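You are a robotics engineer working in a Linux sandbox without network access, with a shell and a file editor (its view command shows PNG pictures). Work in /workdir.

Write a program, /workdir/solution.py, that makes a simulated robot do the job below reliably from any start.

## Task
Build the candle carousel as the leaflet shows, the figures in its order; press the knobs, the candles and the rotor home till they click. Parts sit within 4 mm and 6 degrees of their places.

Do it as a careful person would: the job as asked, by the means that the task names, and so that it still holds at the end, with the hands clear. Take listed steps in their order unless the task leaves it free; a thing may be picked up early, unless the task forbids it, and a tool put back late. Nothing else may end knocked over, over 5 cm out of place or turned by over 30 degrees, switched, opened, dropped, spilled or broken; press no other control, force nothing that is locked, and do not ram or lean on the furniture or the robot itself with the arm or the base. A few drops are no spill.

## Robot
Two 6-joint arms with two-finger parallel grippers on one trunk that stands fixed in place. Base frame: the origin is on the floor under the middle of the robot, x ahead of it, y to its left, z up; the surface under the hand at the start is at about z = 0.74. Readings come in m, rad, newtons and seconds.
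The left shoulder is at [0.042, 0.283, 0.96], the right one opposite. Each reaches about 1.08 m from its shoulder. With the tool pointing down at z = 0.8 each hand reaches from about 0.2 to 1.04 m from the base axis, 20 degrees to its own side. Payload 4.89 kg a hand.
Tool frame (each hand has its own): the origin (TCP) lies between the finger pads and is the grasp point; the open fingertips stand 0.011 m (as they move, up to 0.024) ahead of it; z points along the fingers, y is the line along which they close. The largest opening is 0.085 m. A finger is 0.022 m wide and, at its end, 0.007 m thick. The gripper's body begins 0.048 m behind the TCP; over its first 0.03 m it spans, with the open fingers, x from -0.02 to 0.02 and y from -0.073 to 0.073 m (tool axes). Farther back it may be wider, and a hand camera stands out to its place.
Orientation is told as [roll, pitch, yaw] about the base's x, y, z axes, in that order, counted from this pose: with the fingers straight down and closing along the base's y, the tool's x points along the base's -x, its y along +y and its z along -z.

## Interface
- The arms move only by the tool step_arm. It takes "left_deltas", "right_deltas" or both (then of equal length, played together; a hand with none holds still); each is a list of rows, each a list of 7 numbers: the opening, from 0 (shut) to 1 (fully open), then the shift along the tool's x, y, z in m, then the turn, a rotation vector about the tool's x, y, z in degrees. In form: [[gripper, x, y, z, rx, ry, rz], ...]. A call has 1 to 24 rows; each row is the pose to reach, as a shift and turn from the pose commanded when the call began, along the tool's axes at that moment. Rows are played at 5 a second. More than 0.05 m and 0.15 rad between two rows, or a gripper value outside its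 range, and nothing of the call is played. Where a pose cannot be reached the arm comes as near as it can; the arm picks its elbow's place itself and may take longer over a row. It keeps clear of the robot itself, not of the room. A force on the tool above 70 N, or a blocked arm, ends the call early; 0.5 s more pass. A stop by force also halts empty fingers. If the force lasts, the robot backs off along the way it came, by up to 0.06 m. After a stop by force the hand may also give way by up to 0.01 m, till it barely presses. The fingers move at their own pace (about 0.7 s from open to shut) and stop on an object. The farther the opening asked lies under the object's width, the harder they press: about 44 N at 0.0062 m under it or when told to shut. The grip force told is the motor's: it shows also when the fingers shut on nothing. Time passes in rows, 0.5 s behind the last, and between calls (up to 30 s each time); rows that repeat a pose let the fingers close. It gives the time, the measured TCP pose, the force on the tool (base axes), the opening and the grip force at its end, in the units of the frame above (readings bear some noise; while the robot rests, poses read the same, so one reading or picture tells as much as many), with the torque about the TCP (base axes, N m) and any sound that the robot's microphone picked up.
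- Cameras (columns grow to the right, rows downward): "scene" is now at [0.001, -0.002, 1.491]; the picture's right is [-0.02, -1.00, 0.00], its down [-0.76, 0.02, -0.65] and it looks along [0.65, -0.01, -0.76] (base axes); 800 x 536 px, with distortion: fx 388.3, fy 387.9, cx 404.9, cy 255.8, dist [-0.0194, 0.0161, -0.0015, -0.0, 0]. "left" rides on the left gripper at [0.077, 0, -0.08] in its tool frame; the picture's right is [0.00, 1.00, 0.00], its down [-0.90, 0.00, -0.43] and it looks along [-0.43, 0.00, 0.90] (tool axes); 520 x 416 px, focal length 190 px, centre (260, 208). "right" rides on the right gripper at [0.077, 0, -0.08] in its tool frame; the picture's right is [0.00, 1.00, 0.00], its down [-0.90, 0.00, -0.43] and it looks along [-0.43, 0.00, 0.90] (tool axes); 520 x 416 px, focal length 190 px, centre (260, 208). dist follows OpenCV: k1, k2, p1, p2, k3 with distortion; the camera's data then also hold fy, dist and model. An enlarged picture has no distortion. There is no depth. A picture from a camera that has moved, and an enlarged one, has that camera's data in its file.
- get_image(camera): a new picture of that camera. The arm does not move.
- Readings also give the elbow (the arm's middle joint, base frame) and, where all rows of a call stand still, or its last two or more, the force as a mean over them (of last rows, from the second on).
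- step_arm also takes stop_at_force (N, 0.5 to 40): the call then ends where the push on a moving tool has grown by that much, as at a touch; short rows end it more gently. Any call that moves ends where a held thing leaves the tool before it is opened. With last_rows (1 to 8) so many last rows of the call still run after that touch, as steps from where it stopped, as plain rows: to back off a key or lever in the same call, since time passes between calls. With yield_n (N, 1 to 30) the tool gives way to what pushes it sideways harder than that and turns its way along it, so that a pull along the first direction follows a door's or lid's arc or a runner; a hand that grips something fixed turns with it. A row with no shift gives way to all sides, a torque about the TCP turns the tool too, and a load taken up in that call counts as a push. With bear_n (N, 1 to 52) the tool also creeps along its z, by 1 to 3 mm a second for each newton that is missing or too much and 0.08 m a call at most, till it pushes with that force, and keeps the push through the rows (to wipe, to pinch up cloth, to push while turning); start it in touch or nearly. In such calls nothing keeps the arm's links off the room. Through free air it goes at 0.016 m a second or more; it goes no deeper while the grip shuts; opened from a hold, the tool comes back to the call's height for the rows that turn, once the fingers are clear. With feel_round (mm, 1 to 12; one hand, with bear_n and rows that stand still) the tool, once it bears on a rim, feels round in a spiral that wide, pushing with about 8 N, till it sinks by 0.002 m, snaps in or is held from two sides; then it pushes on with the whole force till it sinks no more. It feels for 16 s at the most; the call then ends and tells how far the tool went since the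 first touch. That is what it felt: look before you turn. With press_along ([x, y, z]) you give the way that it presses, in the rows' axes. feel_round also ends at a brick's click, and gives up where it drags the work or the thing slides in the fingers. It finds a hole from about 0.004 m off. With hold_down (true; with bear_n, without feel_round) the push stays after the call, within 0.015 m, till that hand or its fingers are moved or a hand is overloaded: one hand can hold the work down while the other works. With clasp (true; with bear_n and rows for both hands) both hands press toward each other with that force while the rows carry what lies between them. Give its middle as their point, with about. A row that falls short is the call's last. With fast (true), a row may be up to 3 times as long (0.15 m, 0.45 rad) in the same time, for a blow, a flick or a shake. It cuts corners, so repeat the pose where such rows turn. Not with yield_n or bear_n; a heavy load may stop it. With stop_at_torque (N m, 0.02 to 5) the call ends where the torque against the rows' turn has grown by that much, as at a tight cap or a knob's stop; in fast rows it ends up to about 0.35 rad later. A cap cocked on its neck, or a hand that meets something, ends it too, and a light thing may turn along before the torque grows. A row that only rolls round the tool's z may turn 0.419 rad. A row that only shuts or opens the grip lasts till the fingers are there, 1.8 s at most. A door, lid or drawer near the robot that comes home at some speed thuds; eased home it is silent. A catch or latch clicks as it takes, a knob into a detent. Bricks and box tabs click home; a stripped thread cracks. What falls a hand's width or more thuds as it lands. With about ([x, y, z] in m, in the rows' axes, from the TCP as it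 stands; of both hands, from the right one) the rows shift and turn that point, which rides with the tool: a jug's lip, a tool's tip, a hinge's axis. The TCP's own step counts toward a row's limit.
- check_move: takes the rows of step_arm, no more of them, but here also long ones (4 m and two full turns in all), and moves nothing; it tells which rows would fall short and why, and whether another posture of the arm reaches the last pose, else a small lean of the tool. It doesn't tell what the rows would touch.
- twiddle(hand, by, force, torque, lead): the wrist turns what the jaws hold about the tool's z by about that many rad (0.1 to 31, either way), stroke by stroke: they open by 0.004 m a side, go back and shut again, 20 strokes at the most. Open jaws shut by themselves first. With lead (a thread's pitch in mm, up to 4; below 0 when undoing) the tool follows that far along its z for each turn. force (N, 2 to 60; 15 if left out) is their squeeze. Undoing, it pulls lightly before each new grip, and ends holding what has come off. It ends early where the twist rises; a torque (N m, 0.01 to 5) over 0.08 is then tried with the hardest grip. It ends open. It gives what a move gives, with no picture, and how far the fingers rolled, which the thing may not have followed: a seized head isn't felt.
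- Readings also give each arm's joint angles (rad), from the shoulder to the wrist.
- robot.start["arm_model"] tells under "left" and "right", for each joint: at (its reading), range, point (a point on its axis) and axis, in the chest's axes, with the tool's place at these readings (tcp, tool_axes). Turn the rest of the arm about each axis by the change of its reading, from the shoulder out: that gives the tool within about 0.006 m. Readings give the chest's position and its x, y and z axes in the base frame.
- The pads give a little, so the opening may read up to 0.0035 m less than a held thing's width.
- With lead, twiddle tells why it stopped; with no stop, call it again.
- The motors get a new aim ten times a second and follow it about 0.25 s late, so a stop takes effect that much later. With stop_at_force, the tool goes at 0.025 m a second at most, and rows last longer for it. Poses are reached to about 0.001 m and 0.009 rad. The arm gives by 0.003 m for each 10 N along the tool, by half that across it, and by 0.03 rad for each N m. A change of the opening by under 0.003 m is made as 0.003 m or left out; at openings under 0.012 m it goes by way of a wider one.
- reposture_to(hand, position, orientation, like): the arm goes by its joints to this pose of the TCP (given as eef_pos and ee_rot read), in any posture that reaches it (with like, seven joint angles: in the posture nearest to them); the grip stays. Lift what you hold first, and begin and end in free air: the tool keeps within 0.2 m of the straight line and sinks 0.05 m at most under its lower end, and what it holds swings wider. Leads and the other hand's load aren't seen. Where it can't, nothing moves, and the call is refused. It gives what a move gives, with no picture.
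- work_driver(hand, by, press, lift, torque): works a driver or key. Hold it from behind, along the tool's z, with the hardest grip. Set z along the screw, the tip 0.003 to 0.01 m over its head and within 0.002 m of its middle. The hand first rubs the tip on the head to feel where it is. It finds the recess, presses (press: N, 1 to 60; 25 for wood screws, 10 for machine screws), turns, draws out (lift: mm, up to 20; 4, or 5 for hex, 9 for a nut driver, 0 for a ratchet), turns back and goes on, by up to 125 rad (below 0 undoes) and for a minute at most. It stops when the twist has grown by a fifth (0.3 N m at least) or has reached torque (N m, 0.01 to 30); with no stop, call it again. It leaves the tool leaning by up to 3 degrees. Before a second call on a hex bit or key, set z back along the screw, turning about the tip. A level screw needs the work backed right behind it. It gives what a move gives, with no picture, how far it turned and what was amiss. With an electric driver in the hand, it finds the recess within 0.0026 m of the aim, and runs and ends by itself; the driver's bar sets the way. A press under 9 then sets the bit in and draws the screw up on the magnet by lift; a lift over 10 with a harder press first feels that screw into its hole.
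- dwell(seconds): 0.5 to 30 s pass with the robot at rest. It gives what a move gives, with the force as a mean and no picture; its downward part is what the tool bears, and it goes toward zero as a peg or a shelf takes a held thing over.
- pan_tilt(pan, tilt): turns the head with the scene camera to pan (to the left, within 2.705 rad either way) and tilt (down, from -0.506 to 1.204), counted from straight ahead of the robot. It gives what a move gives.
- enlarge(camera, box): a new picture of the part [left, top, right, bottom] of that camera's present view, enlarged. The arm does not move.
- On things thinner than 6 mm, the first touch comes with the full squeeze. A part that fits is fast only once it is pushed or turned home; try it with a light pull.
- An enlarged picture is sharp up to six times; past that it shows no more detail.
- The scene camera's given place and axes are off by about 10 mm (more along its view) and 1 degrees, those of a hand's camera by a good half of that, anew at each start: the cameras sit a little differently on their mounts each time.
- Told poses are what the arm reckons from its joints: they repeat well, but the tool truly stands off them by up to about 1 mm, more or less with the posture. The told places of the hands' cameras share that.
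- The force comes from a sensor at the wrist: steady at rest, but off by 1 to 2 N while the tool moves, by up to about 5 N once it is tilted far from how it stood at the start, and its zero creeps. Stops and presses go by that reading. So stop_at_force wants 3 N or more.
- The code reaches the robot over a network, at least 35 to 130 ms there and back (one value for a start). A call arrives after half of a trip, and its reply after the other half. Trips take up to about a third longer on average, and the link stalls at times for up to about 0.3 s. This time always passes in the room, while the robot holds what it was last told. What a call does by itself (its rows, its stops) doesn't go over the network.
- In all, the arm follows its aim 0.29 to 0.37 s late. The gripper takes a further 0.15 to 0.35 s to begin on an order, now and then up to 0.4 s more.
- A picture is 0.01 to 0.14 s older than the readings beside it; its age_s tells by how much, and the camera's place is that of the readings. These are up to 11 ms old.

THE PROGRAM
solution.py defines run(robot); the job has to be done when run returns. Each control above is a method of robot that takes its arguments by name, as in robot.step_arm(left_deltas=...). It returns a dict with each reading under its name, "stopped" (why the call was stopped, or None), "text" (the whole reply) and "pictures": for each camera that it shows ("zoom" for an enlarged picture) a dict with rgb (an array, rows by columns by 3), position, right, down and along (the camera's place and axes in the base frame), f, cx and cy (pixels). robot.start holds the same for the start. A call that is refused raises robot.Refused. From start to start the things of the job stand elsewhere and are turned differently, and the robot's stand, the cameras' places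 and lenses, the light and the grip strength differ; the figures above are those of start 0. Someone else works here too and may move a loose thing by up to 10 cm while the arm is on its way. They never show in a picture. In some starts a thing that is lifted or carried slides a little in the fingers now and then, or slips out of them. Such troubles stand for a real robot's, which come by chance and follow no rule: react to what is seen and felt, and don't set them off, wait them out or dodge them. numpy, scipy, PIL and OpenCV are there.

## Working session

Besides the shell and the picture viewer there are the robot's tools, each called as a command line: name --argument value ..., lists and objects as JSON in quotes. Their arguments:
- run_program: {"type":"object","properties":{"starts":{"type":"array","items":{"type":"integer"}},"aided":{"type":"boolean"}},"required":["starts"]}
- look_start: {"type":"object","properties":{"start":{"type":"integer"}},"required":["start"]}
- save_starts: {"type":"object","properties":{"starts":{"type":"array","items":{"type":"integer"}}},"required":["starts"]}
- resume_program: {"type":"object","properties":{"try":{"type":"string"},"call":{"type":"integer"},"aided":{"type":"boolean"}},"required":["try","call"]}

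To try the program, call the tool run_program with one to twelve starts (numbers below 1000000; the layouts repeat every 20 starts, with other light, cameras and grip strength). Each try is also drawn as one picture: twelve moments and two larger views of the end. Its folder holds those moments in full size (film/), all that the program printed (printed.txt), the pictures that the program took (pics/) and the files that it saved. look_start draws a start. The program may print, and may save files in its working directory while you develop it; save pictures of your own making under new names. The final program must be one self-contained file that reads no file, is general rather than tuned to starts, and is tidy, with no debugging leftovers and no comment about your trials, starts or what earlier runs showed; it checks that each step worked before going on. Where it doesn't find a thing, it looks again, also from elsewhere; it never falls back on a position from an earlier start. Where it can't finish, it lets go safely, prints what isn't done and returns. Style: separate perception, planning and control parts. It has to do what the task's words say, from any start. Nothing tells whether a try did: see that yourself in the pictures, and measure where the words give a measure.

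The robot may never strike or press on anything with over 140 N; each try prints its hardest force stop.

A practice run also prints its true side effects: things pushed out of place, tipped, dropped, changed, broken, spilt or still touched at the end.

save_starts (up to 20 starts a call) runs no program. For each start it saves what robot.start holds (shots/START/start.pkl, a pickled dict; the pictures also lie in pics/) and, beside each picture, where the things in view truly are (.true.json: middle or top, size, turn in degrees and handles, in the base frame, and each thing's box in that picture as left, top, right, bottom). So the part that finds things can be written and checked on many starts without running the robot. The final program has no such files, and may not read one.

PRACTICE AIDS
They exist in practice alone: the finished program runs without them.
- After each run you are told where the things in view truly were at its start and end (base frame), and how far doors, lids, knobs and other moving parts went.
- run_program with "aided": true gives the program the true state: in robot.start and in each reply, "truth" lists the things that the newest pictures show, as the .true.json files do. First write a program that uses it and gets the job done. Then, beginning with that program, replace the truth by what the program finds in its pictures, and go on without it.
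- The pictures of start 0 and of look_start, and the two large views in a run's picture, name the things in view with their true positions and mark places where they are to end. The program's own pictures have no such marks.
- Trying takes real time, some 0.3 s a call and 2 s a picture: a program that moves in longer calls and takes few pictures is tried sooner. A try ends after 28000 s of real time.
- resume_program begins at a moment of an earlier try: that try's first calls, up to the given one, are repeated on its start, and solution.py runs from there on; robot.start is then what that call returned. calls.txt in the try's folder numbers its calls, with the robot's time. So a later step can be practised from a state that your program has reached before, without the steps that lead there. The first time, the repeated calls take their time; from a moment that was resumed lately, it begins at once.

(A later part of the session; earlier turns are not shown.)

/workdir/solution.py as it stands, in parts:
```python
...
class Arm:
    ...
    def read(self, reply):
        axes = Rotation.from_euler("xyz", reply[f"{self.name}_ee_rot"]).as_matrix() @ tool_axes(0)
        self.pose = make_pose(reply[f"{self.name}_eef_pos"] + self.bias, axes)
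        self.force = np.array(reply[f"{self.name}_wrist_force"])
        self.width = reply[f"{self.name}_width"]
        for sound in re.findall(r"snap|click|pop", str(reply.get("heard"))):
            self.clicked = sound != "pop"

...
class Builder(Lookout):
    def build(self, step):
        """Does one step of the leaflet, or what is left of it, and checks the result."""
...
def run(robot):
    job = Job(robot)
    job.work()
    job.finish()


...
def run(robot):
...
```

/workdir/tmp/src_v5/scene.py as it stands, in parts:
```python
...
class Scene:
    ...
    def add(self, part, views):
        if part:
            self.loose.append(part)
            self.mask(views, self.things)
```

run_program --starts '[91,99,100,101,102,103,104,105]'

```text
start 91: the program ran to its end; ended at 1201 s after 888 calls; force stops 0; side effects: none; picture: runs/048_start91/film.png
truly, at the start (base frame, m): carousel base middle [0.593, -0.048, 0.756], turned 171.0 degrees; spindle bearing middle [0.431, -0.224, 0.749], turned 107.0 degrees; carousel spindle middle [0.729, -0.359, 0.832], turned 92.0 degrees; carousel turntable middle [0.61, 0.231, 0.752], turned -180.0 degrees; wooden fir middle [0.876, -0.338, 0.766], turned -90.0 degrees; wooden snowman middle [0.762, -0.051, 0.763], turned -74.0 degrees; wooden gnome middle [0.586, -0.309, 0.766], turned 139.0 degrees; carousel post middle [0.727, -0.291, 0.819], turned 92.0 degrees; carousel post middle [0.731, -0.428, 0.819], turned 92.0 degrees; carousel crossbar middle [0.83, -0.098, 0.745], turned 89.0 degrees; post knob middle [0.612, -0.254, 0.749], turned -14.0 degrees; post knob middle [0.479, -0.409, 0.749], turned -7.0 degrees; carousel rotor middle [0.76, 0.202, 0.761], turned -179.0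 degrees; carousel candle middle [0.675, -0.292, 0.778], turned 92.0 degrees; carousel candle middle [0.676, -0.338, 0.778], turned 92.0 degrees; carousel candle middle [0.678, -0.384, 0.778], turned 92.0 degrees
truly, at the end (base frame, m): carousel base middle [0.593, -0.048, 0.756], turned 171.0 degrees; spindle bearing middle [0.593, -0.048, 0.767], turned 116.0 degrees; carousel spindle middle [0.592, -0.047, 0.85], turned 96.0 degrees; carousel turntable middle [0.593, -0.047, 0.796], turned 25.0 degrees; wooden fir middle [0.608, -0.08, 0.817], turned -85.0 degrees; wooden snowman middle [0.614, -0.017, 0.814], turned -98.0 degrees; wooden gnome middle [0.557, -0.044, 0.816], turned 146.0 degrees; carousel post middle [0.52, -0.035, 0.832], turned 95.0 degrees; carousel post middle [0.666, -0.06, 0.832], turned 111.0 degrees; carousel crossbar middle [0.593, -0.048, 0.888], turned 171.0 degrees; post knob middle [0.666, -0.06, 0.906], turned -112.0 degrees; post knob middle [0.52, -0.035, 0.906], turned 55.0 degrees; carousel rotor middle [0.591, -0.046, 0.947], turned 171.0 degrees; carousel candle middle [0.635, -0.118, 0.791], turned 111.0 degrees; carousel candle middle [0.531, -0.101, 0.791], turned 96.0 degrees; carousel candle middle [0.552, 0.023, 0.791], turned 81.0 degrees
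Trouble: the knob has been moved.
END t=1201 open []

real 1445 s, cpu 132, calls 888, pics 330

start 99: the program ran to its end; ended at 1046 s after 839 calls; force stops 0; side effects: none; picture: runs/048_start99/film.png
truly, at the start (base frame, m): carousel base middle [0.668, -0.019, 0.756], turned -88.0 degrees; spindle bearing middle [0.643, -0.319, 0.749], turned 36.0 degrees; carousel spindle middle [0.82, -0.242, 0.832], turned 89.0 degrees; carousel turntable middle [0.478, 0.148, 0.752], turned 21.0 degrees; wooden fir middle [0.825, 0.018, 0.766], turned 2.0 degrees; wooden snowman middle [0.533, -0.24, 0.763], turned 161.0 degrees; wooden gnome middle [0.569, -0.151, 0.766], turned 13.0 degrees; carousel post middle [0.822, -0.173, 0.819], turned 89.0 degrees; carousel post middle [0.819, -0.311, 0.819], turned 89.0 degrees; carousel crossbar middle [0.484, -0.045, 0.745], turned 95.0 degrees; post knob middle [0.417, -0.254, 0.749], turned -8.0 degrees; post knob middle [0.592, -0.254, 0.749], turned 47.0 degrees; carousel rotor middle [0.746, 0.193, 0.761], turned 103.0 degrees; carousel candle middle [0.77, -0.172, 0.778], turned 89.0 degrees; carousel candle middle [0.769, -0.218, 0.778], turned 89.0 degrees; carousel candle middle [0.768, -0.264, 0.778], turned 89.0 degrees
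truly, at the end (base frame, m): carousel base middle [0.669, -0.019, 0.756], turned -88.0 degrees; spindle bearing middle [0.669, -0.019, 0.767], turned 39.0 degrees; carousel spindle middle [0.67, -0.02, 0.85], turned 88.0 degrees; carousel turntable middle [0.67, -0.019, 0.796], turned -94.0 degrees; wooden fir middle [0.685, -0.051, 0.817], turned 35.0 degrees; wooden snowman middle [0.69, 0.011, 0.815], turned 163.0 degrees; wooden gnome middle [0.634, -0.017, 0.817], turned 43.0 degrees; carousel post middle [0.67, -0.093, 0.832], turned 91.0 degrees; carousel post middle [0.667, 0.055, 0.832], turned 92.0 degrees; carousel crossbar middle [0.669, -0.019, 0.888], turned 92.0 degrees; post knob middle [0.67, -0.093, 0.906], turned 166.0 degrees; post knob middle [0.667, 0.055, 0.906], turned -163.0 degrees; carousel rotor middle [0.67, -0.021, 0.947], turned 91.0 degrees; carousel candle middle [0.73, 0.035, 0.791], turned 92.0 degrees; carousel candle middle [0.733, -0.07, 0.791], turned 106.0 degrees; carousel candle middle [0.607, -0.073, 0.791], turned 1.0 degrees
Trouble: the turntable slid in the fingers.
END t=1046 open []

real 1307 s, cpu 116, calls 839, pics 308

start 100: the program ran to its end; ended at 1003 s after 783 calls; force stops 0; side effects: none; picture: runs/048_start100/film.png
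truly, at the start (base frame, m): carousel base middle [0.595, 0.048, 0.756], turned -180.0 degrees; spindle bearing middle [0.435, -0.036, 0.749], turned -100.0 degrees; carousel spindle middle [0.751, -0.215, 0.832], turned 96.0 degrees; carousel turntable middle [0.536, 0.242, 0.752], turned 62.0 degrees; wooden fir middle [0.525, -0.183, 0.766], turned -50.0 degrees; wooden snowman middle [0.454, -0.135, 0.763], turned 124.0 degrees; wooden gnome middle [0.405, -0.149, 0.766], turned 91.0 degrees; carousel post middle [0.744, -0.147, 0.819], turned 96.0 degrees; carousel post middle [0.758, -0.284, 0.819], turned 96.0 degrees; carousel crossbar middle [0.755, 0.056, 0.745], turned -93.0 degrees; post knob middle [0.434, -0.268, 0.749], turned -110.0 degrees; post knob middle [0.415, -0.074, 0.749], turned 171.0 degrees; carousel rotor middle [0.709, 0.251, 0.761], turned 86.0 degrees; carousel candle middle [0.692, -0.152, 0.778], turned 96.0 degrees; carousel candle middle [0.697, -0.198, 0.778], turned 96.0 degrees; carousel candle middle [0.701, -0.243, 0.778], turned 96.0 degrees
truly, at the end (base frame, m): carousel base middle [0.595, 0.049, 0.756], turned -180.0 degrees; spindle bearing middle [0.595, 0.049, 0.767], turned -102.0 degrees; carousel spindle middle [0.595, 0.049, 0.85], turned 87.0 degrees; carousel turntable middle [0.595, 0.049, 0.796], turned 30.0 degrees; wooden fir middle [0.613, 0.018, 0.817], turned -5.0 degrees; wooden snowman middle [0.613, 0.081, 0.814], turned 123.0 degrees; wooden gnome middle [0.559, 0.049, 0.816], turned 120.0 degrees; carousel post middle [0.521, 0.048, 0.832], turned 90.0 degrees; carousel post middle [0.67, 0.049, 0.832], turned 90.0 degrees; carousel crossbar middle [0.595, 0.048, 0.888], turned -180.0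 degrees; post knob middle [0.521, 0.048, 0.906], turned -149.0 degrees; post knob middle [0.67, 0.049, 0.906], turned -44.0 degrees; carousel rotor middle [0.594, 0.05, 0.947], turned 90.0 degrees; carousel candle middle [0.649, -0.014, 0.791], turned 90.0 degrees; carousel candle middle [0.543, -0.015, 0.791], turned 60.0 degrees; carousel candle middle [0.542, 0.111, 0.791], turned 120.0 degrees
Trouble: there is no room to look.
END t=1003 open []

real 1226 s, cpu 117, calls 783, pics 295

start 101: the program ran to its end; ended at 1201 s after 827 calls; force stops 0; side effects: none; picture: runs/048_start101/film.png
truly, at the start (base frame, m): carousel base middle [0.423, 0.051, 0.756], turned 122.0 degrees; spindle bearing middle [0.652, -0.296, 0.749], turned -140.0 degrees; carousel spindle middle [0.672, -0.148, 0.832], turned 92.0 degrees; carousel turntable middle [0.489, 0.288, 0.752], turned -157.0 degrees; wooden fir middle [0.409, -0.14, 0.766], turned -166.0 degrees; wooden snowman middle [0.55, -0.278, 0.763], turned 140.0 degrees; wooden gnome middle [0.546, -0.177, 0.766], turned 55.0 degrees; carousel post middle [0.669, -0.079, 0.819], turned 92.0 degrees; carousel post middle [0.675, -0.217, 0.819], turned 92.0 degrees; carousel crossbar middle [0.684, 0.107, 0.745], turned -109.0 degrees; post knob middle [0.867, -0.204, 0.749], turned 33.0 degrees; post knob middle [0.776, -0.166, 0.749], turned 1.0 degrees; carousel rotor middle [0.672, 0.306, 0.761], turned 101.0 degrees; carousel candle middle [0.617, -0.081, 0.778], turned 92.0 degrees; carousel candle middle [0.619, -0.127, 0.778], turned 92.0 degrees; carousel candle middle [0.621, -0.173, 0.778], turned 92.0 degrees
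truly, at the end (base frame, m): carousel base middle [0.423, 0.051, 0.756], turned 122.0 degrees; carousel spindle middle [0.423, 0.053, 0.85], turned 92.0 degrees; carousel turntable middle [0.424, 0.052, 0.796], turned -84.0 degrees; wooden fir middle [0.445, 0.023, 0.817], turned -164.0 degrees; wooden snowman middle [0.438, 0.085, 0.814], turned 157.0 degrees; wooden gnome middle [0.388, 0.049, 0.817], turned -140.0 degrees; carousel post middle [0.463, -0.011, 0.832], turned 92.0 degrees; carousel post middle [0.383, 0.114, 0.832], turned 93.0 degrees; carousel crossbar middle [0.423, 0.052, 0.888], turned -58.0 degrees; post knob middle [0.383, 0.114, 0.906], turned 78.0 degrees; post knob middle [0.463, -0.011, 0.906], turned -61.0 degrees; carousel rotor middle [0.423, 0.054, 0.947], turned 122.0 degrees; carousel candle middle [0.448, 0.13, 0.791], turned 92.0 degrees; carousel candle middle [0.505, 0.041, 0.791], turned 92.0 degrees; carousel candle middle [0.398, -0.027, 0.791], turned 91.0 degrees; carousel candle middle [0.342, 0.062, 0.791], turned 152.0 degrees
END t=1201 open []

real 1440 s, cpu 130, calls 827, pics 307

start 102: the program ran to its end; ended at 1295 s after 942 calls; force stops 0; side effects: none; picture: runs/048_start102/film.png
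truly, at the start (base frame, m): carousel base middle [0.541, 0.015, 0.756], turned 67.0 degrees; spindle bearing middle [0.667, -0.163, 0.749], turned -150.0 degrees; carousel spindle middle [0.859, -0.254, 0.832], turned 79.0 degrees; carousel turntable middle [0.643, 0.259, 0.752], turned -70.0 degrees; wooden fir middle [0.711, -0.289, 0.766], turned 105.0 degrees; wooden snowman middle [0.928, -0.392, 0.763], turned -1.0 degrees; wooden gnome middle [0.744, -0.032, 0.766], turned -31.0 degrees; carousel post middle [0.872, -0.186, 0.819], turned 79.0 degrees; carousel post middle [0.846, -0.321, 0.819], turned 79.0 degrees; carousel crossbar middle [0.804, 0.07, 0.745], turned -179.0 degrees; post knob middle [0.589, -0.397, 0.749], turned -7.0 degrees; post knob middle [0.718, 0.013, 0.749], turned -92.0 degrees; carousel rotor middle [0.81, 0.181, 0.761], turned 86.0 degrees; carousel candle middle [0.821, -0.176, 0.778], turned 79.0 degrees; carousel candle middle [0.812, -0.221, 0.778], turned 79.0 degrees; carousel candle middle [0.803, -0.266, 0.778], turned 79.0 degrees
truly, at the end (base frame, m): carousel base middle [0.542, 0.015, 0.756], turned 67.0 degrees; spindle bearing middle [0.542, 0.016, 0.767], turned -145.0 degrees; carousel spindle middle [0.541, 0.016, 0.85], turned 82.0 degrees; carousel turntable middle [0.542, 0.016, 0.796], turned -88.0 degrees; wooden fir middle [0.561, -0.014, 0.817], turned -173.0 degrees; wooden snowman middle [0.559, 0.048, 0.815], turned 4.0 degrees; wooden gnome middle [0.505, 0.015, 0.816], turned -100.0 degrees; carousel post middle [0.512, -0.052, 0.832], turned 81.0 degrees; carousel post middle [0.571, 0.084, 0.832], turned 171.0 degrees; carousel crossbar middle [0.542, 0.017, 0.888], turned -113.0 degrees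; post knob middle [0.512, -0.052, 0.906], turned -34.0 degrees; post knob middle [0.571, 0.084, 0.906], turned -38.0 degrees; carousel rotor middle [0.539, 0.016, 0.947], turned 67.0 degrees; carousel candle middle [0.62, 0.039, 0.791], turned 96.0 degrees; carousel candle middle [0.578, -0.058, 0.791], turned 77.0 degrees; carousel candle middle [0.463, -0.008, 0.791], turned 81.0 degrees
Trouble: the post slipped out of the fingers.
Trouble: the post is not home.
[929]   RIGHTED rotor
END t=1295 open []

real 1466 s, cpu 150, calls 942, pics 356

start 103: the program ran to its end; ended at 1047 s after 797 calls; force stops 0; side effects: none; picture: runs/048_start103/film.png
truly, at the start (base frame, m): carousel base middle [0.663, 0.089, 0.756], turned -82.0 degrees; spindle bearing middle [0.712, -0.075, 0.749], turned -16.0 degrees; carousel spindle middle [0.805, -0.198, 0.832], turned 86.0 degrees; carousel turntable middle [0.53, 0.305, 0.752], turned 31.0 degrees; wooden fir middle [0.59, -0.071, 0.766], turned -151.0 degrees; wooden snowman middle [0.471, -0.254, 0.763], turned 102.0 degrees; wooden gnome middle [0.514, -0.155, 0.766], turned 13.0 degrees; carousel post middle [0.81, -0.129, 0.819], turned 86.0 degrees; carousel post middle [0.801, -0.267, 0.819], turned 86.0 degrees; carousel crossbar middle [0.818, 0.077, 0.745], turned 82.0 degrees; post knob middle [0.485, 0.117, 0.749], turned 124.0 degrees; post knob middle [0.516, -0.02, 0.749], turned -144.0 degrees; carousel rotor middle [0.713, 0.322, 0.761], turned 0.0 degrees; carousel candle middle [0.758, -0.126, 0.778], turned 86.0 degrees; carousel candle middle [0.755, -0.172, 0.778], turned 86.0 degrees; carousel candle middle [0.752, -0.217, 0.778], turned 86.0 degrees
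truly, at the end (base frame, m): carousel base middle [0.663, 0.089, 0.756], turned -82.0 degrees; spindle bearing middle [0.663, 0.088, 0.767], turned -24.0 degrees; carousel spindle middle [0.662, 0.089, 0.85], turned 85.0 degrees; carousel turntable middle [0.663, 0.089, 0.796], turned 39.0 degrees; wooden fir middle [0.685, 0.061, 0.817], turned -127.0 degrees; wooden snowman middle [0.676, 0.122, 0.814], turned 111.0 degrees; wooden gnome middle [0.627, 0.083, 0.817], turned 82.0 degrees; carousel post middle [0.673, 0.015, 0.832], turned 113.0 degrees; carousel post middle [0.652, 0.162, 0.832], turned 83.0 degrees; carousel crossbar middle [0.663, 0.089, 0.888], turned 98.0 degrees; post knob middle [0.673, 0.015, 0.906], turned -172.0 degrees; post knob middle [0.652, 0.162, 0.906], turned 68.0 degrees; carousel rotor middle [0.661, 0.09, 0.947], turned 8.0 degrees; carousel candle middle [0.718, 0.15, 0.791], turned 67.0 degrees; carousel candle middle [0.732, 0.045, 0.791], turned 23.0 degrees; carousel candle middle [0.608, 0.028, 0.791], turned 98.0 degrees
END t=1047 open []

real 1309 s, cpu 115, calls 797, pics 302

start 104: the program ran to its end; ended at 1084 s after 819 calls; force stops 0; side effects: none; picture: runs/048_start104/film.png
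truly, at the start (base frame, m): carousel base middle [0.655, -0.077, 0.756], turned -94.0 degrees; spindle bearing middle [0.513, -0.128, 0.749], turned 14.0 degrees; carousel spindle middle [0.765, -0.332, 0.832], turned 85.0 degrees; carousel turntable middle [0.493, 0.121, 0.752], turned -9.0 degrees; wooden fir middle [0.511, -0.228, 0.766], turned -36.0 degrees; wooden snowman middle [0.569, -0.277, 0.763], turned 27.0 degrees; wooden gnome middle [0.97, -0.354, 0.766], turned 53.0 degrees; carousel post middle [0.772, -0.263, 0.819], turned 85.0 degrees; carousel post middle [0.759, -0.4, 0.819], turned 85.0 degrees; carousel crossbar middle [0.827, -0.108, 0.745], turned 83.0 degrees; post knob middle [0.593, -0.227, 0.749], turned 106.0 degrees; post knob middle [0.429, -0.334, 0.749], turned -5.0 degrees; carousel rotor middle [0.729, 0.204, 0.761], turned 83.0 degrees; carousel candle middle [0.72, -0.258, 0.778], turned 85.0 degrees; carousel candle middle [0.716, -0.304, 0.778], turned 85.0 degrees; carousel candle middle [0.711, -0.35, 0.778], turned 85.0 degrees
truly, at the end (base frame, m): carousel base middle [0.655, -0.077, 0.756], turned -94.0 degrees; spindle bearing middle [0.655, -0.077, 0.767], turned 10.0 degrees; carousel spindle middle [0.656, -0.076, 0.85], turned 85.0 degrees; carousel turntable middle [0.656, -0.076, 0.796], turned -97.0 degrees; wooden fir middle [0.67, -0.109, 0.817], turned -40.0 degrees; wooden snowman middle [0.678, -0.047, 0.814], turned -22.0 degrees; wooden gnome middle [0.619, -0.071, 0.817], turned 50.0 degrees; carousel post middle [0.651, -0.15, 0.832], turned 86.0 degrees; carousel post middle [0.66, -0.003, 0.832], turned 86.0 degrees; carousel crossbar middle [0.656, -0.077, 0.888], turned 86.0 degrees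; post knob middle [0.66, -0.003, 0.906], turned -169.0 degrees; post knob middle [0.651, -0.15, 0.906], turned 160.0 degrees; carousel rotor middle [0.656, -0.075, 0.947], turned 87.0 degrees; carousel candle middle [0.721, -0.028, 0.791], turned 102.0 degrees; carousel candle middle [0.714, -0.133, 0.791], turned 87.0 degrees; carousel candle middle [0.589, -0.125, 0.791], turned 86.0 degrees
END t=1084 open []

real 1318 s, cpu 119, calls 819, pics 300

start 105: the program ran to its end; ended at 1074 s after 806 calls; force stops 0; side effects: none; picture: runs/048_start105/film.png
truly, at the start (base frame, m): carousel base middle [0.622, -0.033, 0.756], turned -90.0 degrees; spindle bearing middle [0.531, -0.299, 0.749], turned 68.0 degrees; carousel spindle middle [0.733, -0.282, 0.832], turned 101.0 degrees; carousel turntable middle [0.424, 0.143, 0.752], turned 1.0 degrees; wooden fir middle [0.421, -0.021, 0.766], turned -168.0 degrees; wooden snowman middle [0.545, -0.219, 0.763], turned 104.0 degrees; wooden gnome middle [0.498, -0.367, 0.766], turned -91.0 degrees; carousel post middle [0.72, -0.215, 0.819], turned 101.0 degrees; carousel post middle [0.747, -0.35, 0.819], turned 101.0 degrees; carousel crossbar middle [0.765, -0.03, 0.745], turned -90.0 degrees; post knob middle [0.81, -0.333, 0.749], turned 113.0 degrees; post knob middle [0.443, -0.139, 0.749], turned 138.0 degrees; carousel rotor middle [0.683, 0.225, 0.761], turned 171.0 degrees; carousel candle middle [0.669, -0.225, 0.778], turned 101.0 degrees; carousel candle middle [0.678, -0.27, 0.778], turned 101.0 degrees; carousel candle middle [0.687, -0.315, 0.778], turned 101.0 degrees
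truly, at the end (base frame, m): carousel base middle [0.622, -0.033, 0.756], turned -90.0 degrees; spindle bearing middle [0.623, -0.033, 0.767], turned 66.0 degrees; carousel spindle middle [0.622, -0.033, 0.85], turned 105.0 degrees; carousel turntable middle [0.623, -0.033, 0.796], turned 32.0 degrees; wooden fir middle [0.642, -0.064, 0.817], turned -168.0 degrees; wooden snowman middle [0.64, -0.001, 0.815], turned 59.0 degrees; wooden gnome middle [0.587, -0.034, 0.816], turned -31.0 degrees; carousel post middle [0.623, -0.107, 0.832], turned 105.0 degrees; carousel post middle [0.621, 0.041, 0.832], turned 105.0 degrees; carousel crossbar middle [0.622, -0.034, 0.888], turned -90.0 degrees; post knob middle [0.623, -0.107, 0.906], turned -44.0 degrees; post knob middle [0.621, 0.041, 0.906], turned -165.0 degrees; carousel rotor middle [0.62, -0.032, 0.947], turned -180.0 degrees; carousel candle middle [0.685, 0.02, 0.791], turned 120.0 degrees; carousel candle middle [0.685, -0.085, 0.791], turned 105.0 degrees; carousel candle middle [0.56, -0.086, 0.791], turned 105.0 degrees
Trouble: there is no clear route.
[795]   RIGHTED rotor
END t=1074 open []

real 1295 s, cpu 127, calls 806, pics 310
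```

```bash
cd /workdir && rm -rf tmp/src_v16 && cp -r src tmp/src_v16 && cat build.py && python - <<'EOF'
import ast,re,glob,collections
import subprocess
subprocess.run('cp solution.py tmp/dev_solution.py && python build.py && cp solution.py tmp/final.py',shell=True)
t=open('tmp/final.py').read(); tree=ast.parse(t)
uses=collections.Counter()
for n in ast.walk(tree):
    if isinstance(n,ast.Name) and isinstance(n.ctx,ast.Load): uses[n.id]+=1
    if isinstance(n,ast.Attribute) and isinstance(n.ctx,ast.Load): uses[n.attr]+=1
defs=set()
for n in ast.walk(tree):
    if isinstance(n,(ast.FunctionDef,ast.ClassDef)): defs.add(n.name)
    if isinstance(n,ast.Name) and isinstance(n.ctx,ast.Store): defs.add(n.id)
    if isinstance(n,ast.Attribute) and isinstance(n.ctx,ast.Store): defs.add(n.attr)
    if isinstance(n,(ast.Import,ast.ImportFrom)): defs|={a.asname or a.name for a in n.names}
print('unused',sorted(d for d in defs if not uses[d]))
for f in ast.walk(tree):
    if isinstance(f,ast.FunctionDef):
        loads={n.id for n in ast.walk(f) if isinstance(n,ast.Name) and isinstance(n.ctx,ast.Load)}
        st={n.id for n in ast.walk(f) if isinstance(n,ast.Name) and isinstance(n.ctx,ast.Store)}|{a.arg for a in f.args.args}
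        u=st-loads-{'_','self'}
        if u: print('local unused',f.name,u)
for f in sorted(glob.glob('src/*.py')):
    for i,l in enumerate(open(f),1):
        if len(l.rstrip('\n'))>120: print(f,i,len(l)-1)
print(len(t),t.count('\n'))
EOF
head -30 tmp/final.py
```

```text
"""python build.py [extra files...]: joins src/*.py (and dev files) into solution.py"""
import sys,re,os
ORDER=['geometry','shapes','parts','leaflet','vision','search','fallen','scene','kinematics','planner','arm','skills','job']
out=[]
for f in [f'src/{m}.py' for m in ORDER]+sys.argv[1:]:
    if not os.path.exists(f): continue
    t=open(f).read()
    t=re.sub(r'^from (%s) import \*\n'%'|'.join(ORDER),'',t,flags=re.M)
    out.append(t.strip('\n')+'\n')
open('solution.py','w').write('\n\n'.join(out))
print(sum(o.count('\n') for o in out),'lines')
3075 lines
unused ['_', '__post_init__']
local unused even_odds {'points'}
local unused measure_gripped {'x'}
local unused edges {'eye'}
local unused edges {'eye'}
src/arm.py 120 121
src/arm.py 129 126
src/fallen.py 31 126
src/leaflet.py 23 124
src/planner.py 196 122
src/planner.py 257 122
src/planner.py 336 122
src/planner.py 411 121
src/planner.py 423 124
src/planner.py 470 122
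src/planner.py 494 123
src/planner.py 595 124
src/scene.py 272 121
src/scene.py 274 123
src/scene.py 360 121
src/scene.py 374 123
src/scene.py 433 122
src/skills.py 7 122
src/skills.py 78 124
src/skills.py 384 124
src/vision.py 105 124
src/vision.py 309 122
157584 3099
import functools
import itertools
import re
from collections import Counter
from dataclasses import dataclass, replace

import cv2
import numpy as np
from scipy import ndimage
from scipy.spatial import cKDTree
from scipy.spatial.transform import Rotation

# ======================================================================================
# Geometry. Poses are 4 x 4 matrices; lengths are in metres and angles in radians.
# ======================================================================================

MM = 1e-3
DEG = np.pi / 180
UP = np.array([0.0, 0.0, 1.0])
END_OVER_END = np.diag([1.0, -1.0, -1.0])


def make_pose(position=(0, 0, 0), axes=None):
    pose = np.eye(4)
    pose[:3, 3] = position
    if axes is not None:
        pose[:3, :3] = axes
    return pose
```

```bash
cd /workdir && cat src/search.py src/fallen.py
```

```text
from vision import *
# ======================================================================================
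# Perception, part 2: searching the table for things.
# ======================================================================================

TABLE_HEIGHT = 0.74
WORK_AREA = np.array([(0.2, -0.75), (1.15, 0.75)])

# How far the base's pose may be off (m, rad). Close views cannot tell its turn from a roll of the camera.
ROUGH_BASE_DOUBT = (0.02, 0.02, 0.0003, 0.001, 0.001, 0.05)
CLOSE_BASE_DOUBT = (0.02, 0.02, 0.002, 0.001, 0.001, 0.0002)


def table_grid(area, spacing, height):
    xs, ys = (np.arange(low, high, spacing) for low, high in area.T)
    return np.stack(np.meshgrid(xs, ys, [height], indexing="ij"), axis=-1)[:, :, 0]


def table_tone(views):
    """The commonest tone in the middle of the table."""
    grid = table_grid(np.array([(0.35, -0.45), (0.85, 0.45)]), 0.01, TABLE_HEIGHT)
    pixels = [view.project(grid) for view in views]
    tones = np.vstack([tone_of(lookup(view.rgb, at[view.shows(at)])) for view, at in zip(views, pixels)])
    tone = np.median(tones, axis=0)
    for _ in range(6):
        tone = np.median(tones[np.all(np.abs(tones - tone) < (0.4, 0.08, 0.1), axis=1)], axis=0)
    return tone


def colour_sums(name, points, views):
    """How much of a colour the views see at each point, and how many of them see the point."""
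    total, count = np.zeros((2, *points.shape[:-1]), np.float32)
    for view in views:
        pixels = view.project(points)
        seen = view.shows(pixels)
        seen[seen] = lookup(view.masked, pixels[seen]) == 0
        total[seen] += lookup(view.colour(name), pixels[seen])
        count += seen
    return total, count


def colour_scores(kind, poses, views):
    """How well the colours fit a thing of this kind at each pose: 1 at best, 0 on the bare table.

    Its margins count little where they lie over or under it, for there they line up with it from above.
    """
    if len(poses) > 4000:
        return np.concatenate([colour_scores(kind, half, views) for half in np.array_split(poses, 2)])

    def share(name, points):
        world = (points * MM) @ poses[:, :3, :3].transpose(0, 2, 1) + poses[:, None, :3, 3]
        total, count = colour_sums(name, world, views)
        return total / (count + 0.06 * np.sqrt(len(views))), count > 0

    marks = np.mean([share(*mark)[0].mean(axis=1) for mark in kind.marks], axis=0)
    spill, seen = share(*kind.margins)
    weights = seen * (1 - 0.9 * (poses[:, 2, :3] @ kind.outward.T) ** 2)
    return marks - np.sum(spill * weights, axis=1) / np.maximum(weights.sum(axis=1), 1)


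def leaning_pose(kind, lean):
    """A round part that leans so far on the table: its top toward x, its middle over the origin."""
    axes = turn([0, lean, 0])
    return make_pose(-(axes @ kind.middle) * (1, 1, 0) - UP * (kind.cloud @ axes[2]).min(), axes)


@functools.lru_cache
def lying_pose(kind):
    """How a round part lies on its side."""
    weight = np.average(kind.cloud[:, 2], weights=np.hypot(*kind.cloud[:, :2].T)) * UP
    choices = [leaning_pose(kind, lean * DEG) for lean in np.arange(80, 110, 0.25)]
    return min(choices, key=lambda pose: transform(pose, weight)[2])


def resting_poses(kind, lying, spacing):
    """The ways in which a thing can rest with its middle over the origin."""
    if lying:
        count = int(np.clip(np.pi * kind.height / spacing, 16, 72))
        return np.array([upright((0, 0, 0), yaw) @ lying_pose(kind) for yaw in np.arange(count) * 2 * np.pi / count])
    period = 2 * np.pi / max(kind.symmetry, 1)
    count = int(period * kind.radius / spacing / 1.5) if kind.symmetry and not kind.wheel else 1
    return np.array([upright((0, 0, 0), yaw) for yaw in np.arange(count) * period / count])


def even_odds(points):
    return 1.0


def candidates(kind, lying, views, floor, limit, area=WORK_AREA, odds=even_odds):
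    """The poses in which the colours look most like a thing of this kind, best first; odds: a weight for each place."""
    spacing = np.clip(kind.radius / 10, 3 * MM, 20 * MM)
    rests = resting_poses(kind, lying, spacing)
    marks, margins = (transform(rests[0], points * MM) for _, points in (kind.marks[0], kind.margins))
    core, rim = (points[np.hypot(*points[:, :2].T).argmin()] for points in (marks, margins))
    grid = table_grid(area, spacing, floor)
    total, count = colour_sums(kind.marks[0][0], grid + UP * core[2], views)
    inside = ndimage.maximum_filter(total / (count + 0.1), 2 * round(np.hypot(*core[:2]) / spacing) + 1)
    outside = ndimage.minimum_filter(total / (count + 0.1), 2 * round(np.hypot(*rim[:2]) / spacing) + 5)
    spots = grid[inside - outside > 0.3]
    if not len(spots):
        return []
    poses = np.tile(rests, (len(spots), 1, 1, 1))
    poses[:, :, :3, 3] += spots[:, None]
    poses = poses.reshape(-1, 4, 4)
    middles, found = poses[:, :3, :3] @ kind.middle + poses[:, :3, 3], []
    scores = colour_scores(kind, poses, views)
    scores *= (scores > 0.1) * odds(middles)
    while len(found) < limit and scores.max() > 0:
        best = scores.argmax()
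        found.append(poses[best])
        scores[np.linalg.norm(middles - middles[best], axis=1) < max(kind.radius, kind.height / 2 * lying, 15 * MM)] = 0
    return found


def aligned(kind, pose, views, reach, others=(), turn_known=True):
    """The pose slid over the table by up to `reach`, and turned, till its outline lies on edges."""
    step, middle = reach / 3, transform(pose, kind.middle)
    slides = [(row, 3) for row in shifts((step, 0, 0), (0, step, 0))]
    if not (kind.symmetry or lies(pose)):
        return best_aligned(kind, pose_grid(pose, *slides), views, step, others)[1]
    swing = min(step / max(kind.radius, kind.height / 2), 8 * DEG)
    sweep = (turns(pose, middle, UP * swing)[0], 3)
    pose = best_aligned(kind, pose_grid(pose, *slides, sweep), views, step, others)[1]
    if kind.wheel and not turn_known:
        sweep = (np.r_[0, 0, 0, UP * 2.5 * DEG], 4)
        starts = [pose @ upright((0, 0, 0), yaw) for yaw in np.arange(0, 2 * np.pi / kind.symmetry, 22.5 * DEG)]
        slides = [(row / 2, 1) for row, _ in slides]
        pose = max((best_aligned(kind, pose_grid(start, *slides, sweep), views, step, others) for start in starts),
                   key=lambda found: found[0])[1]
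    return pose


def table_freedom(thing, reach):
    """How a thing that rests on a level surface may be off."""
    freedom = shifts((reach, 0, 0), (0, reach, 0), (0, 0, 1.2 * MM))
    if thing.kind.symmetry or lies(thing.pose):
        freedom = np.vstack([freedom, turns(thing.pose, thing.middle, UP * 10 * DEG)])
    return freedom


def sharpen(thing, views, reach, others=(), turn_known=True):
    """Measures a resting thing that is within `reach` of where it is thought to be."""
    start = Thing(thing.kind, aligned(thing.kind, thing.pose, views, reach, others, turn_known))
    return fit(start, views, table_freedom(start, reach), slack=reach / 2, others=others)


def nearest_turn(thing, pose):
    """Of the poses in which a thing looks the same, the one that is turned most like this pose."""
    yaw = heading((inverse(thing.pose) @ pose)[:3, 0])
    left_over = wrap(yaw, 2 * np.pi / thing.kind.symmetry) if thing.kind.symmetry else 0
    return thing.pose @ upright((0, 0, 0), yaw - left_over)


def find_base(cameras, views):
    """Finds the base and uses it to correct the cameras' mounts."""
    for camera in cameras:
        camera.table_tone = table_tone([view for view in views if view.camera is camera])
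    for rough in candidates(BASE, False, views, TABLE_HEIGHT, 3):
        sightings = []
        for camera in cameras:
            own = [view for view in views if view.camera is camera]
            camera.correction = np.eye(4)
            base = Thing(BASE, aligned(BASE, rough, own, 18 * MM, turn_known=False))
            for slack in (12 * MM, 4 * MM):
                base = calibrate(own, base, slack, ROUGH_BASE_DOUBT)
            sightings += [(view, base) for view in own if view.shows(view.project(base.middle))]
        for _, seen in sightings:
            seen.pose = nearest_turn(seen, base.pose)
        base = calibrate(views, base, 3 * MM, ROUGH_BASE_DOUBT, sightings)
        if base.quality > 0.7:
            return base
    return None


def recalibrate(views, base):
    """Corrects a camera's mount anew, from close views of the base."""
    sightings = []
    for view in views:
        sweeps = [(row, 4) for row in shifts(*np.eye(3) * 3 * MM)]
        start = Thing(BASE, best_aligned(BASE, pose_grid(base.pose, *sweeps), [view], 3 * MM)[1])
        seen = fit(start, [view], np.diag([0.005] * 3 + [0.02] * 3), slack=3 * MM)
        if seen.quality > 0.7:
            sightings.append((view, seen))
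    return calibrate(views, base, 2 * MM, CLOSE_BASE_DOUBT, sightings)


def table_top(views, floor):
    """A grid over the table's plane, and which of its points are on the table."""
    grid = table_grid(WORK_AREA + [(-0.1, -0.25), (0.1, 0.25)], 5 * MM, floor)
    total, count = colour_sums("table", grid, views)
    labels, _ = ndimage.label(ndimage.binary_opening(total > 0.6 * count + 0.1, iterations=2))
    bare = labels == np.bincount(labels[labels > 0]).argmax()
    hull = cv2.convexHull(cv2.findNonZero(bare.astype(np.uint8)))
    return grid, cv2.fillConvexPoly(np.zeros(bare.shape, np.uint8), hull, 1) > 0


def find_stands(views, grid, on_table, known):
    """The leaflet stands: oblongs of paper on the table, with a sheet that leans one way or the other.

    A known stand stays unless it is seen better, or elsewhere.
    """
    total, count = colour_sums("paper", grid, views)
    paper = ndimage.binary_opening(ndimage.binary_fill_holes((total > 0.6 * count) & on_table), np.ones((9, 9)))
    found, stands = [], []
    for contour in cv2.findContours(paper.astype(np.uint8), cv2.RETR_EXTERNAL, cv2.CHAIN_APPROX_NONE)[0]:
        columns, rows = cv2.approxPolyDP(contour, 2.5, True)[:, 0].T
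        corners = grid[rows, columns]
        for start, end in zip(corners, np.roll(corners, 1, axis=0)):
            if np.linalg.norm(end - start) < 0.15:
                continue
            for corner, other, side in itertools.product((start, end), (start, end), (-1, 1)):
                along = unit(other - corner)
                middle = corner + STAND_PLATE.half[1] * along + STAND_PLATE.half[0] * side * np.cross(UP, along)
                pose = upright(middle, heading(along) + np.pi / 2)
                covered = STAND_PLATE.distance(transform(inverse(pose), grid[::3, ::3])) < 1 * MM
                if along.any() and covered.any() and paper[::3, ::3][covered].mean() > 0.6:
                    found += [sharpen(Thing(STAND, pose @ upright((0, 0, 0), half)), views, 15 * MM)
                              for half in (0, np.pi)]
    known = [replace(stand, quality=0.7) for stand in known]
    for stand in sorted(found + known, key=lambda stand: -stand.quality):
        if stand.quality > 0.65 and all(np.linalg.norm(stand.middle - other.middle) > 0.4 for other in stands):
            stands.append(stand)
    return stands


def find_part(kind, views, floor, others, area=WORK_AREA, odds=even_odds):
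    """The likeliest thing of this kind that stands on the table, or None; a knob lies on its side."""
    lying, found = kind is KNOB, []
    for rough in candidates(kind, lying, views, floor, 2 if kind in (BASE, RACK) else 3, area, odds):
        middle = make_pose(transform(rough, kind.middle))
        for yaw in (0, np.pi) if lying else (0,):
            pose = middle @ upright((0, 0, 0), yaw) @ inverse(middle) @ rough
            found.append(sharpen(Thing(kind, pose), views, max(6 * MM, kind.radius / 7), others, turn_known=False))
    return likeliest(found, views, 0.25, odds)


def closest_views(views, point, count=10):
    showing = [view for view in views if view.shows(view.project(point), 10)]
    return sorted(showing, key=lambda view: view.pixel_size(point))[:count]


def top_contrast(thing, views):
    """How much the hole or the wick that marks a thing's top stands out."""
    if not thing.kind.telltale:
        return 0.0
    height, radius = thing.kind.telltale
    spot, ring = (transform(thing.pose, circle(each, height) * MM) for each in (0.6, radius))
    tones = [[lookup(view.smooth(1.0), view.project(points)) for points in (spot, ring)]
             for view in closest_views(views, thing.middle)]
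    return np.mean([np.linalg.norm(inner - np.median(outer, axis=0), axis=1).max() for inner, outer in tones] or 0)


def likeliest(things, views, least, odds):
    """Of the things that look at least so much like their kind, the likeliest; or None."""
    scores = {thing: likeness(thing, views) * (1 + top_contrast(thing, views)) for thing in things}
    good = [thing for thing in things if scores[thing] > least]
    return max(good, key=lambda thing: scores[thing] * odds(thing.middle), default=None)


def likeness(thing, views):
    return thing.quality * colour_scores(thing.kind, thing.pose[None], views)[0]


def find_clutter(views, grid, on_table):
    """Points that fill whatever else stands on the table: no view sees the table's colour through them."""
    total, count = colour_sums("table", grid + UP * 3 * MM, views)
    covered = ndimage.binary_opening((total < 0.35 * count) & ndimage.binary_erosion(on_table, iterations=3))
    layer, points = grid[::2, ::2][covered[::2, ::2]] + UP * 3 * MM, [np.zeros((0, 3))]
    for _ in range(20):
        points.append(layer)
        layer = layer + UP * 15 * MM
        total, count = colour_sums("table", layer, views)
        layer = layer[total < 0.35 * count]
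    return np.vstack([*points, *(each + UP * 12 * MM for each in points)])
from search import *
# ======================================================================================
# Perception, part 3: searching for a part that has fallen, and may rest anyhow on anything.
# ======================================================================================

FALL_HEIGHTS = np.arange(4, 110, 4) * MM
WHEEL_LEANS, OTHER_LEANS = np.array([0, 30, 60]) * DEG, np.array([0, 90]) * DEG


def coloured_spots(kind, views, floor, area, others):
    """Points over an area at which the views agree on this kind's colour, and how well; none on other things."""
    spots = np.vstack([table_grid(area, 4 * MM, floor + height).reshape(-1, 3) for height in FALL_HEIGHTS])
    total, count = colour_sums(kind.colour, spots, views)
    shares = total / (count + 1)
    spots, shares = spots[shares > 0.3], shares[shares > 0.3]
    apart = cKDTree(np.vstack([other.cloud for other in others])).query(spots)[0] > 4 * MM
    return spots[apart], shares[apart]


def posed(kind, axes, spots):
    """Poses with these axes that put the middle of a kind's main colour on these spots."""
    poses = np.tile(np.eye(4), (len(axes), 1, 1))
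    poses[:, :3, :3], poses[:, :3, 3] = axes, spots - axes @ kind.core
    return poses


def best_coloured(kind, lean, spots, shares, views, floor, limit):
    """The poses that lean about so much and fit the colours best: many are drawn at random, and a few improved."""
    random = np.random.default_rng(0)
    count = int(np.clip(20 * len(spots) * kind.length / 0.05, 3000, 30000))
    angles = random.uniform(-np.pi, np.pi, (count, 3)) * (1, 0, 1) + np.outer(random.normal(lean, 10 * DEG, count), (0, 1, 0))
    cores = random.choice(spots, count, p=shares ** 4 / np.sum(shares ** 4))
    poses = posed(kind, Rotation.from_euler("ZYZ", angles).as_matrix(), cores)
    poses = poses[np.minimum(poses[:, 2, 3], poses[:, 2, 3] + poses[:, 2, 2] * kind.height) > floor - 6 * MM]
    scores, found = colour_scores(kind, poses, views), []
    while len(found) < limit and scores.max(initial=0) > 0.1:
        pose = poses[scores.argmax()]
        for spread in np.array([5, 5, 3, 3, 2, 1]) * MM:
            steps = random.normal(0, spread, (200, 6)) * np.linspace(0, 1, 200)[:, None] ** 0.3
            trials = posed(kind, Rotation.from_rotvec(2 * steps[:, 3:] / kind.length).as_matrix() @ pose[:3, :3],
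                           transform(pose, kind.core) + steps[:, :3])
            pose = trials[colour_scores(kind, trials, views).argmax()]
        found.append(pose)
        gaps = poses[:, :3, :3] @ kind.core + poses[:, :3, 3] - transform(poses[scores.argmax()], kind.core)
        scores[np.linalg.norm(gaps, axis=1) < max(kind.length / 4, 12 * MM)] = 0
    return found


def measure_freely(thing, views, others):
    """Measures a thing that may be a few millimetres off in every way."""
    kind, pose = thing.kind, thing.pose
    if kind.wheel:
        sweeps = zip(turns(pose, transform(pose, kind.core), *pose[:3, :3].T * 5 * DEG), (4, 4, 36 // kind.symmetry))
        pose = best_aligned(kind, pose_grid(pose, *sweeps), views, 4 * MM, others)[1]
        pose = aligned(kind, pose, views, 6 * MM, others, turn_known=False)
    for step in (2 * MM, 1 * MM):
        x, y, z = pose[:3, :3].T * step
        swings = turns(pose, transform(pose, kind.middle), *(2 * np.array([x, y, z]) / kind.length))
        along, across, spin = ((x, (z, y), swings[1:]) if kind is CROSSBAR else (z, (x, y), swings[:2]))
        for sweeps in ([(shifts(along)[0], 7)], [(row, 2) for row in (*shifts(*across), *spin)]):
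            pose = best_aligned(kind, pose_grid(pose, *sweeps), views, step, others)[1]
    swing = min(6 * MM / kind.length, 10 * DEG)
    freedom = np.vstack([shifts(*np.eye(3) * 3 * MM), turns(pose, transform(pose, kind.middle), *np.eye(3) * swing)])
    seen = fit(Thing(kind, pose), views, freedom, slack=2 * MM, others=others)
    if lean_of(seen.pose) < 6 * DEG:
        level = Thing(kind, upright(seen.middle - kind.middle, heading(seen.pose[:3, 0])))
        level = fit(level, views, table_freedom(level, 2 * MM), others=others)
        return level if level.quality > seen.quality - 0.03 else seen
    return seen


def tipped_all_round(*leans):
    return [about_z(yaw * DEG) @ turn([0, lean * DEG, 0]) for lean in leans for yaw in range(0, 360, 45)]


def look_alikes(thing):
    """The poses that a thing's own may be mistaken for."""
    kind, axes = thing.kind, thing.pose[:3, :3]
    if kind is CROSSBAR:
        flat = about_z(heading(axes[:, 0])) @ turn([0, -np.arcsin(axes[2, 0]), 0])
        choices = [flat, flat @ turn([np.pi / 2, 0, 0])]
    elif kind.wheel:
        choices = [np.eye(3), *tipped_all_round(30, 60)] if thing.quality < 0.6 else []
    elif kind.height < 3 * kind.radius:
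        choices = [np.eye(3), END_OVER_END, *tipped_all_round(90)]
    else:
        choices = [axes @ END_OVER_END]
    return [make_pose(thing.middle - axes @ kind.middle, axes) for axes in choices]


def merit(thing, views):
    """How well a thing fits the views, by its edges, its colours and the mark on its top."""
    if thing.kind is not BEARING and stands_on_head(thing.pose):
        return 0.0
    return thing.quality + 0.5 * (likeness(thing, views) + top_contrast(thing, views))


def measure_anyhow(kind, pose, views, others):
    middle = transform(pose, kind.middle)
    near = [other for other in others if np.linalg.norm(other.middle - middle) < 0.12 + other.kind.length / 2]
    return measure_freely(Thing(kind, pose), closest_views(views, middle), near)


def is_plausible(thing, views, floor):
    """Whether a thing is not sunk into the table, and shows in enough views to tell how far off it is."""
    return thing.cloud[:, 2].min() > floor - 8 * MM and len(closest_views(views, thing.middle)) >= min(len(views), 2)


def best_way_round(thing, views, floor, others):
    """The thing measured in that of its look-alike poses which fits best; None if none fits."""
    best = max((measure_anyhow(thing.kind, pose, views, others) for pose in (thing.pose, *look_alikes(thing))),
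               key=lambda seen: merit(seen, views))
    return best if best.quality > 0.55 and likeness(best, views) > 0.15 and is_plausible(best, views, floor) else None


def find_fallen(kind, views, floor, others, area, odds=even_odds, hints=()):
    """The likeliest thing of this kind over an area, apart from the other things, or None; hints: poses to try."""
    spots, shares = coloured_spots(kind, views, floor, area, others)
    shares, limit = shares * odds(spots) ** 0.5, 2 + round(np.prod(area[1] - area[0]) / 0.25)
    roughs = list(hints)
    for lean in (WHEEL_LEANS if kind.wheel else OTHER_LEANS) if len(spots) else ():
        roughs += best_coloured(kind, lean, spots, shares, views, floor, limit)
    if kind.length < 0.07:
        roughs += candidates(kind, True, views, floor, limit, area, odds)
    found = [measure_anyhow(kind, pose, views, others) for pose in roughs]
    best = likeliest([thing for thing in found if is_plausible(thing, views, floor)], views, 0.1, odds)
    return best and best_way_round(best, views, floor, others)
```

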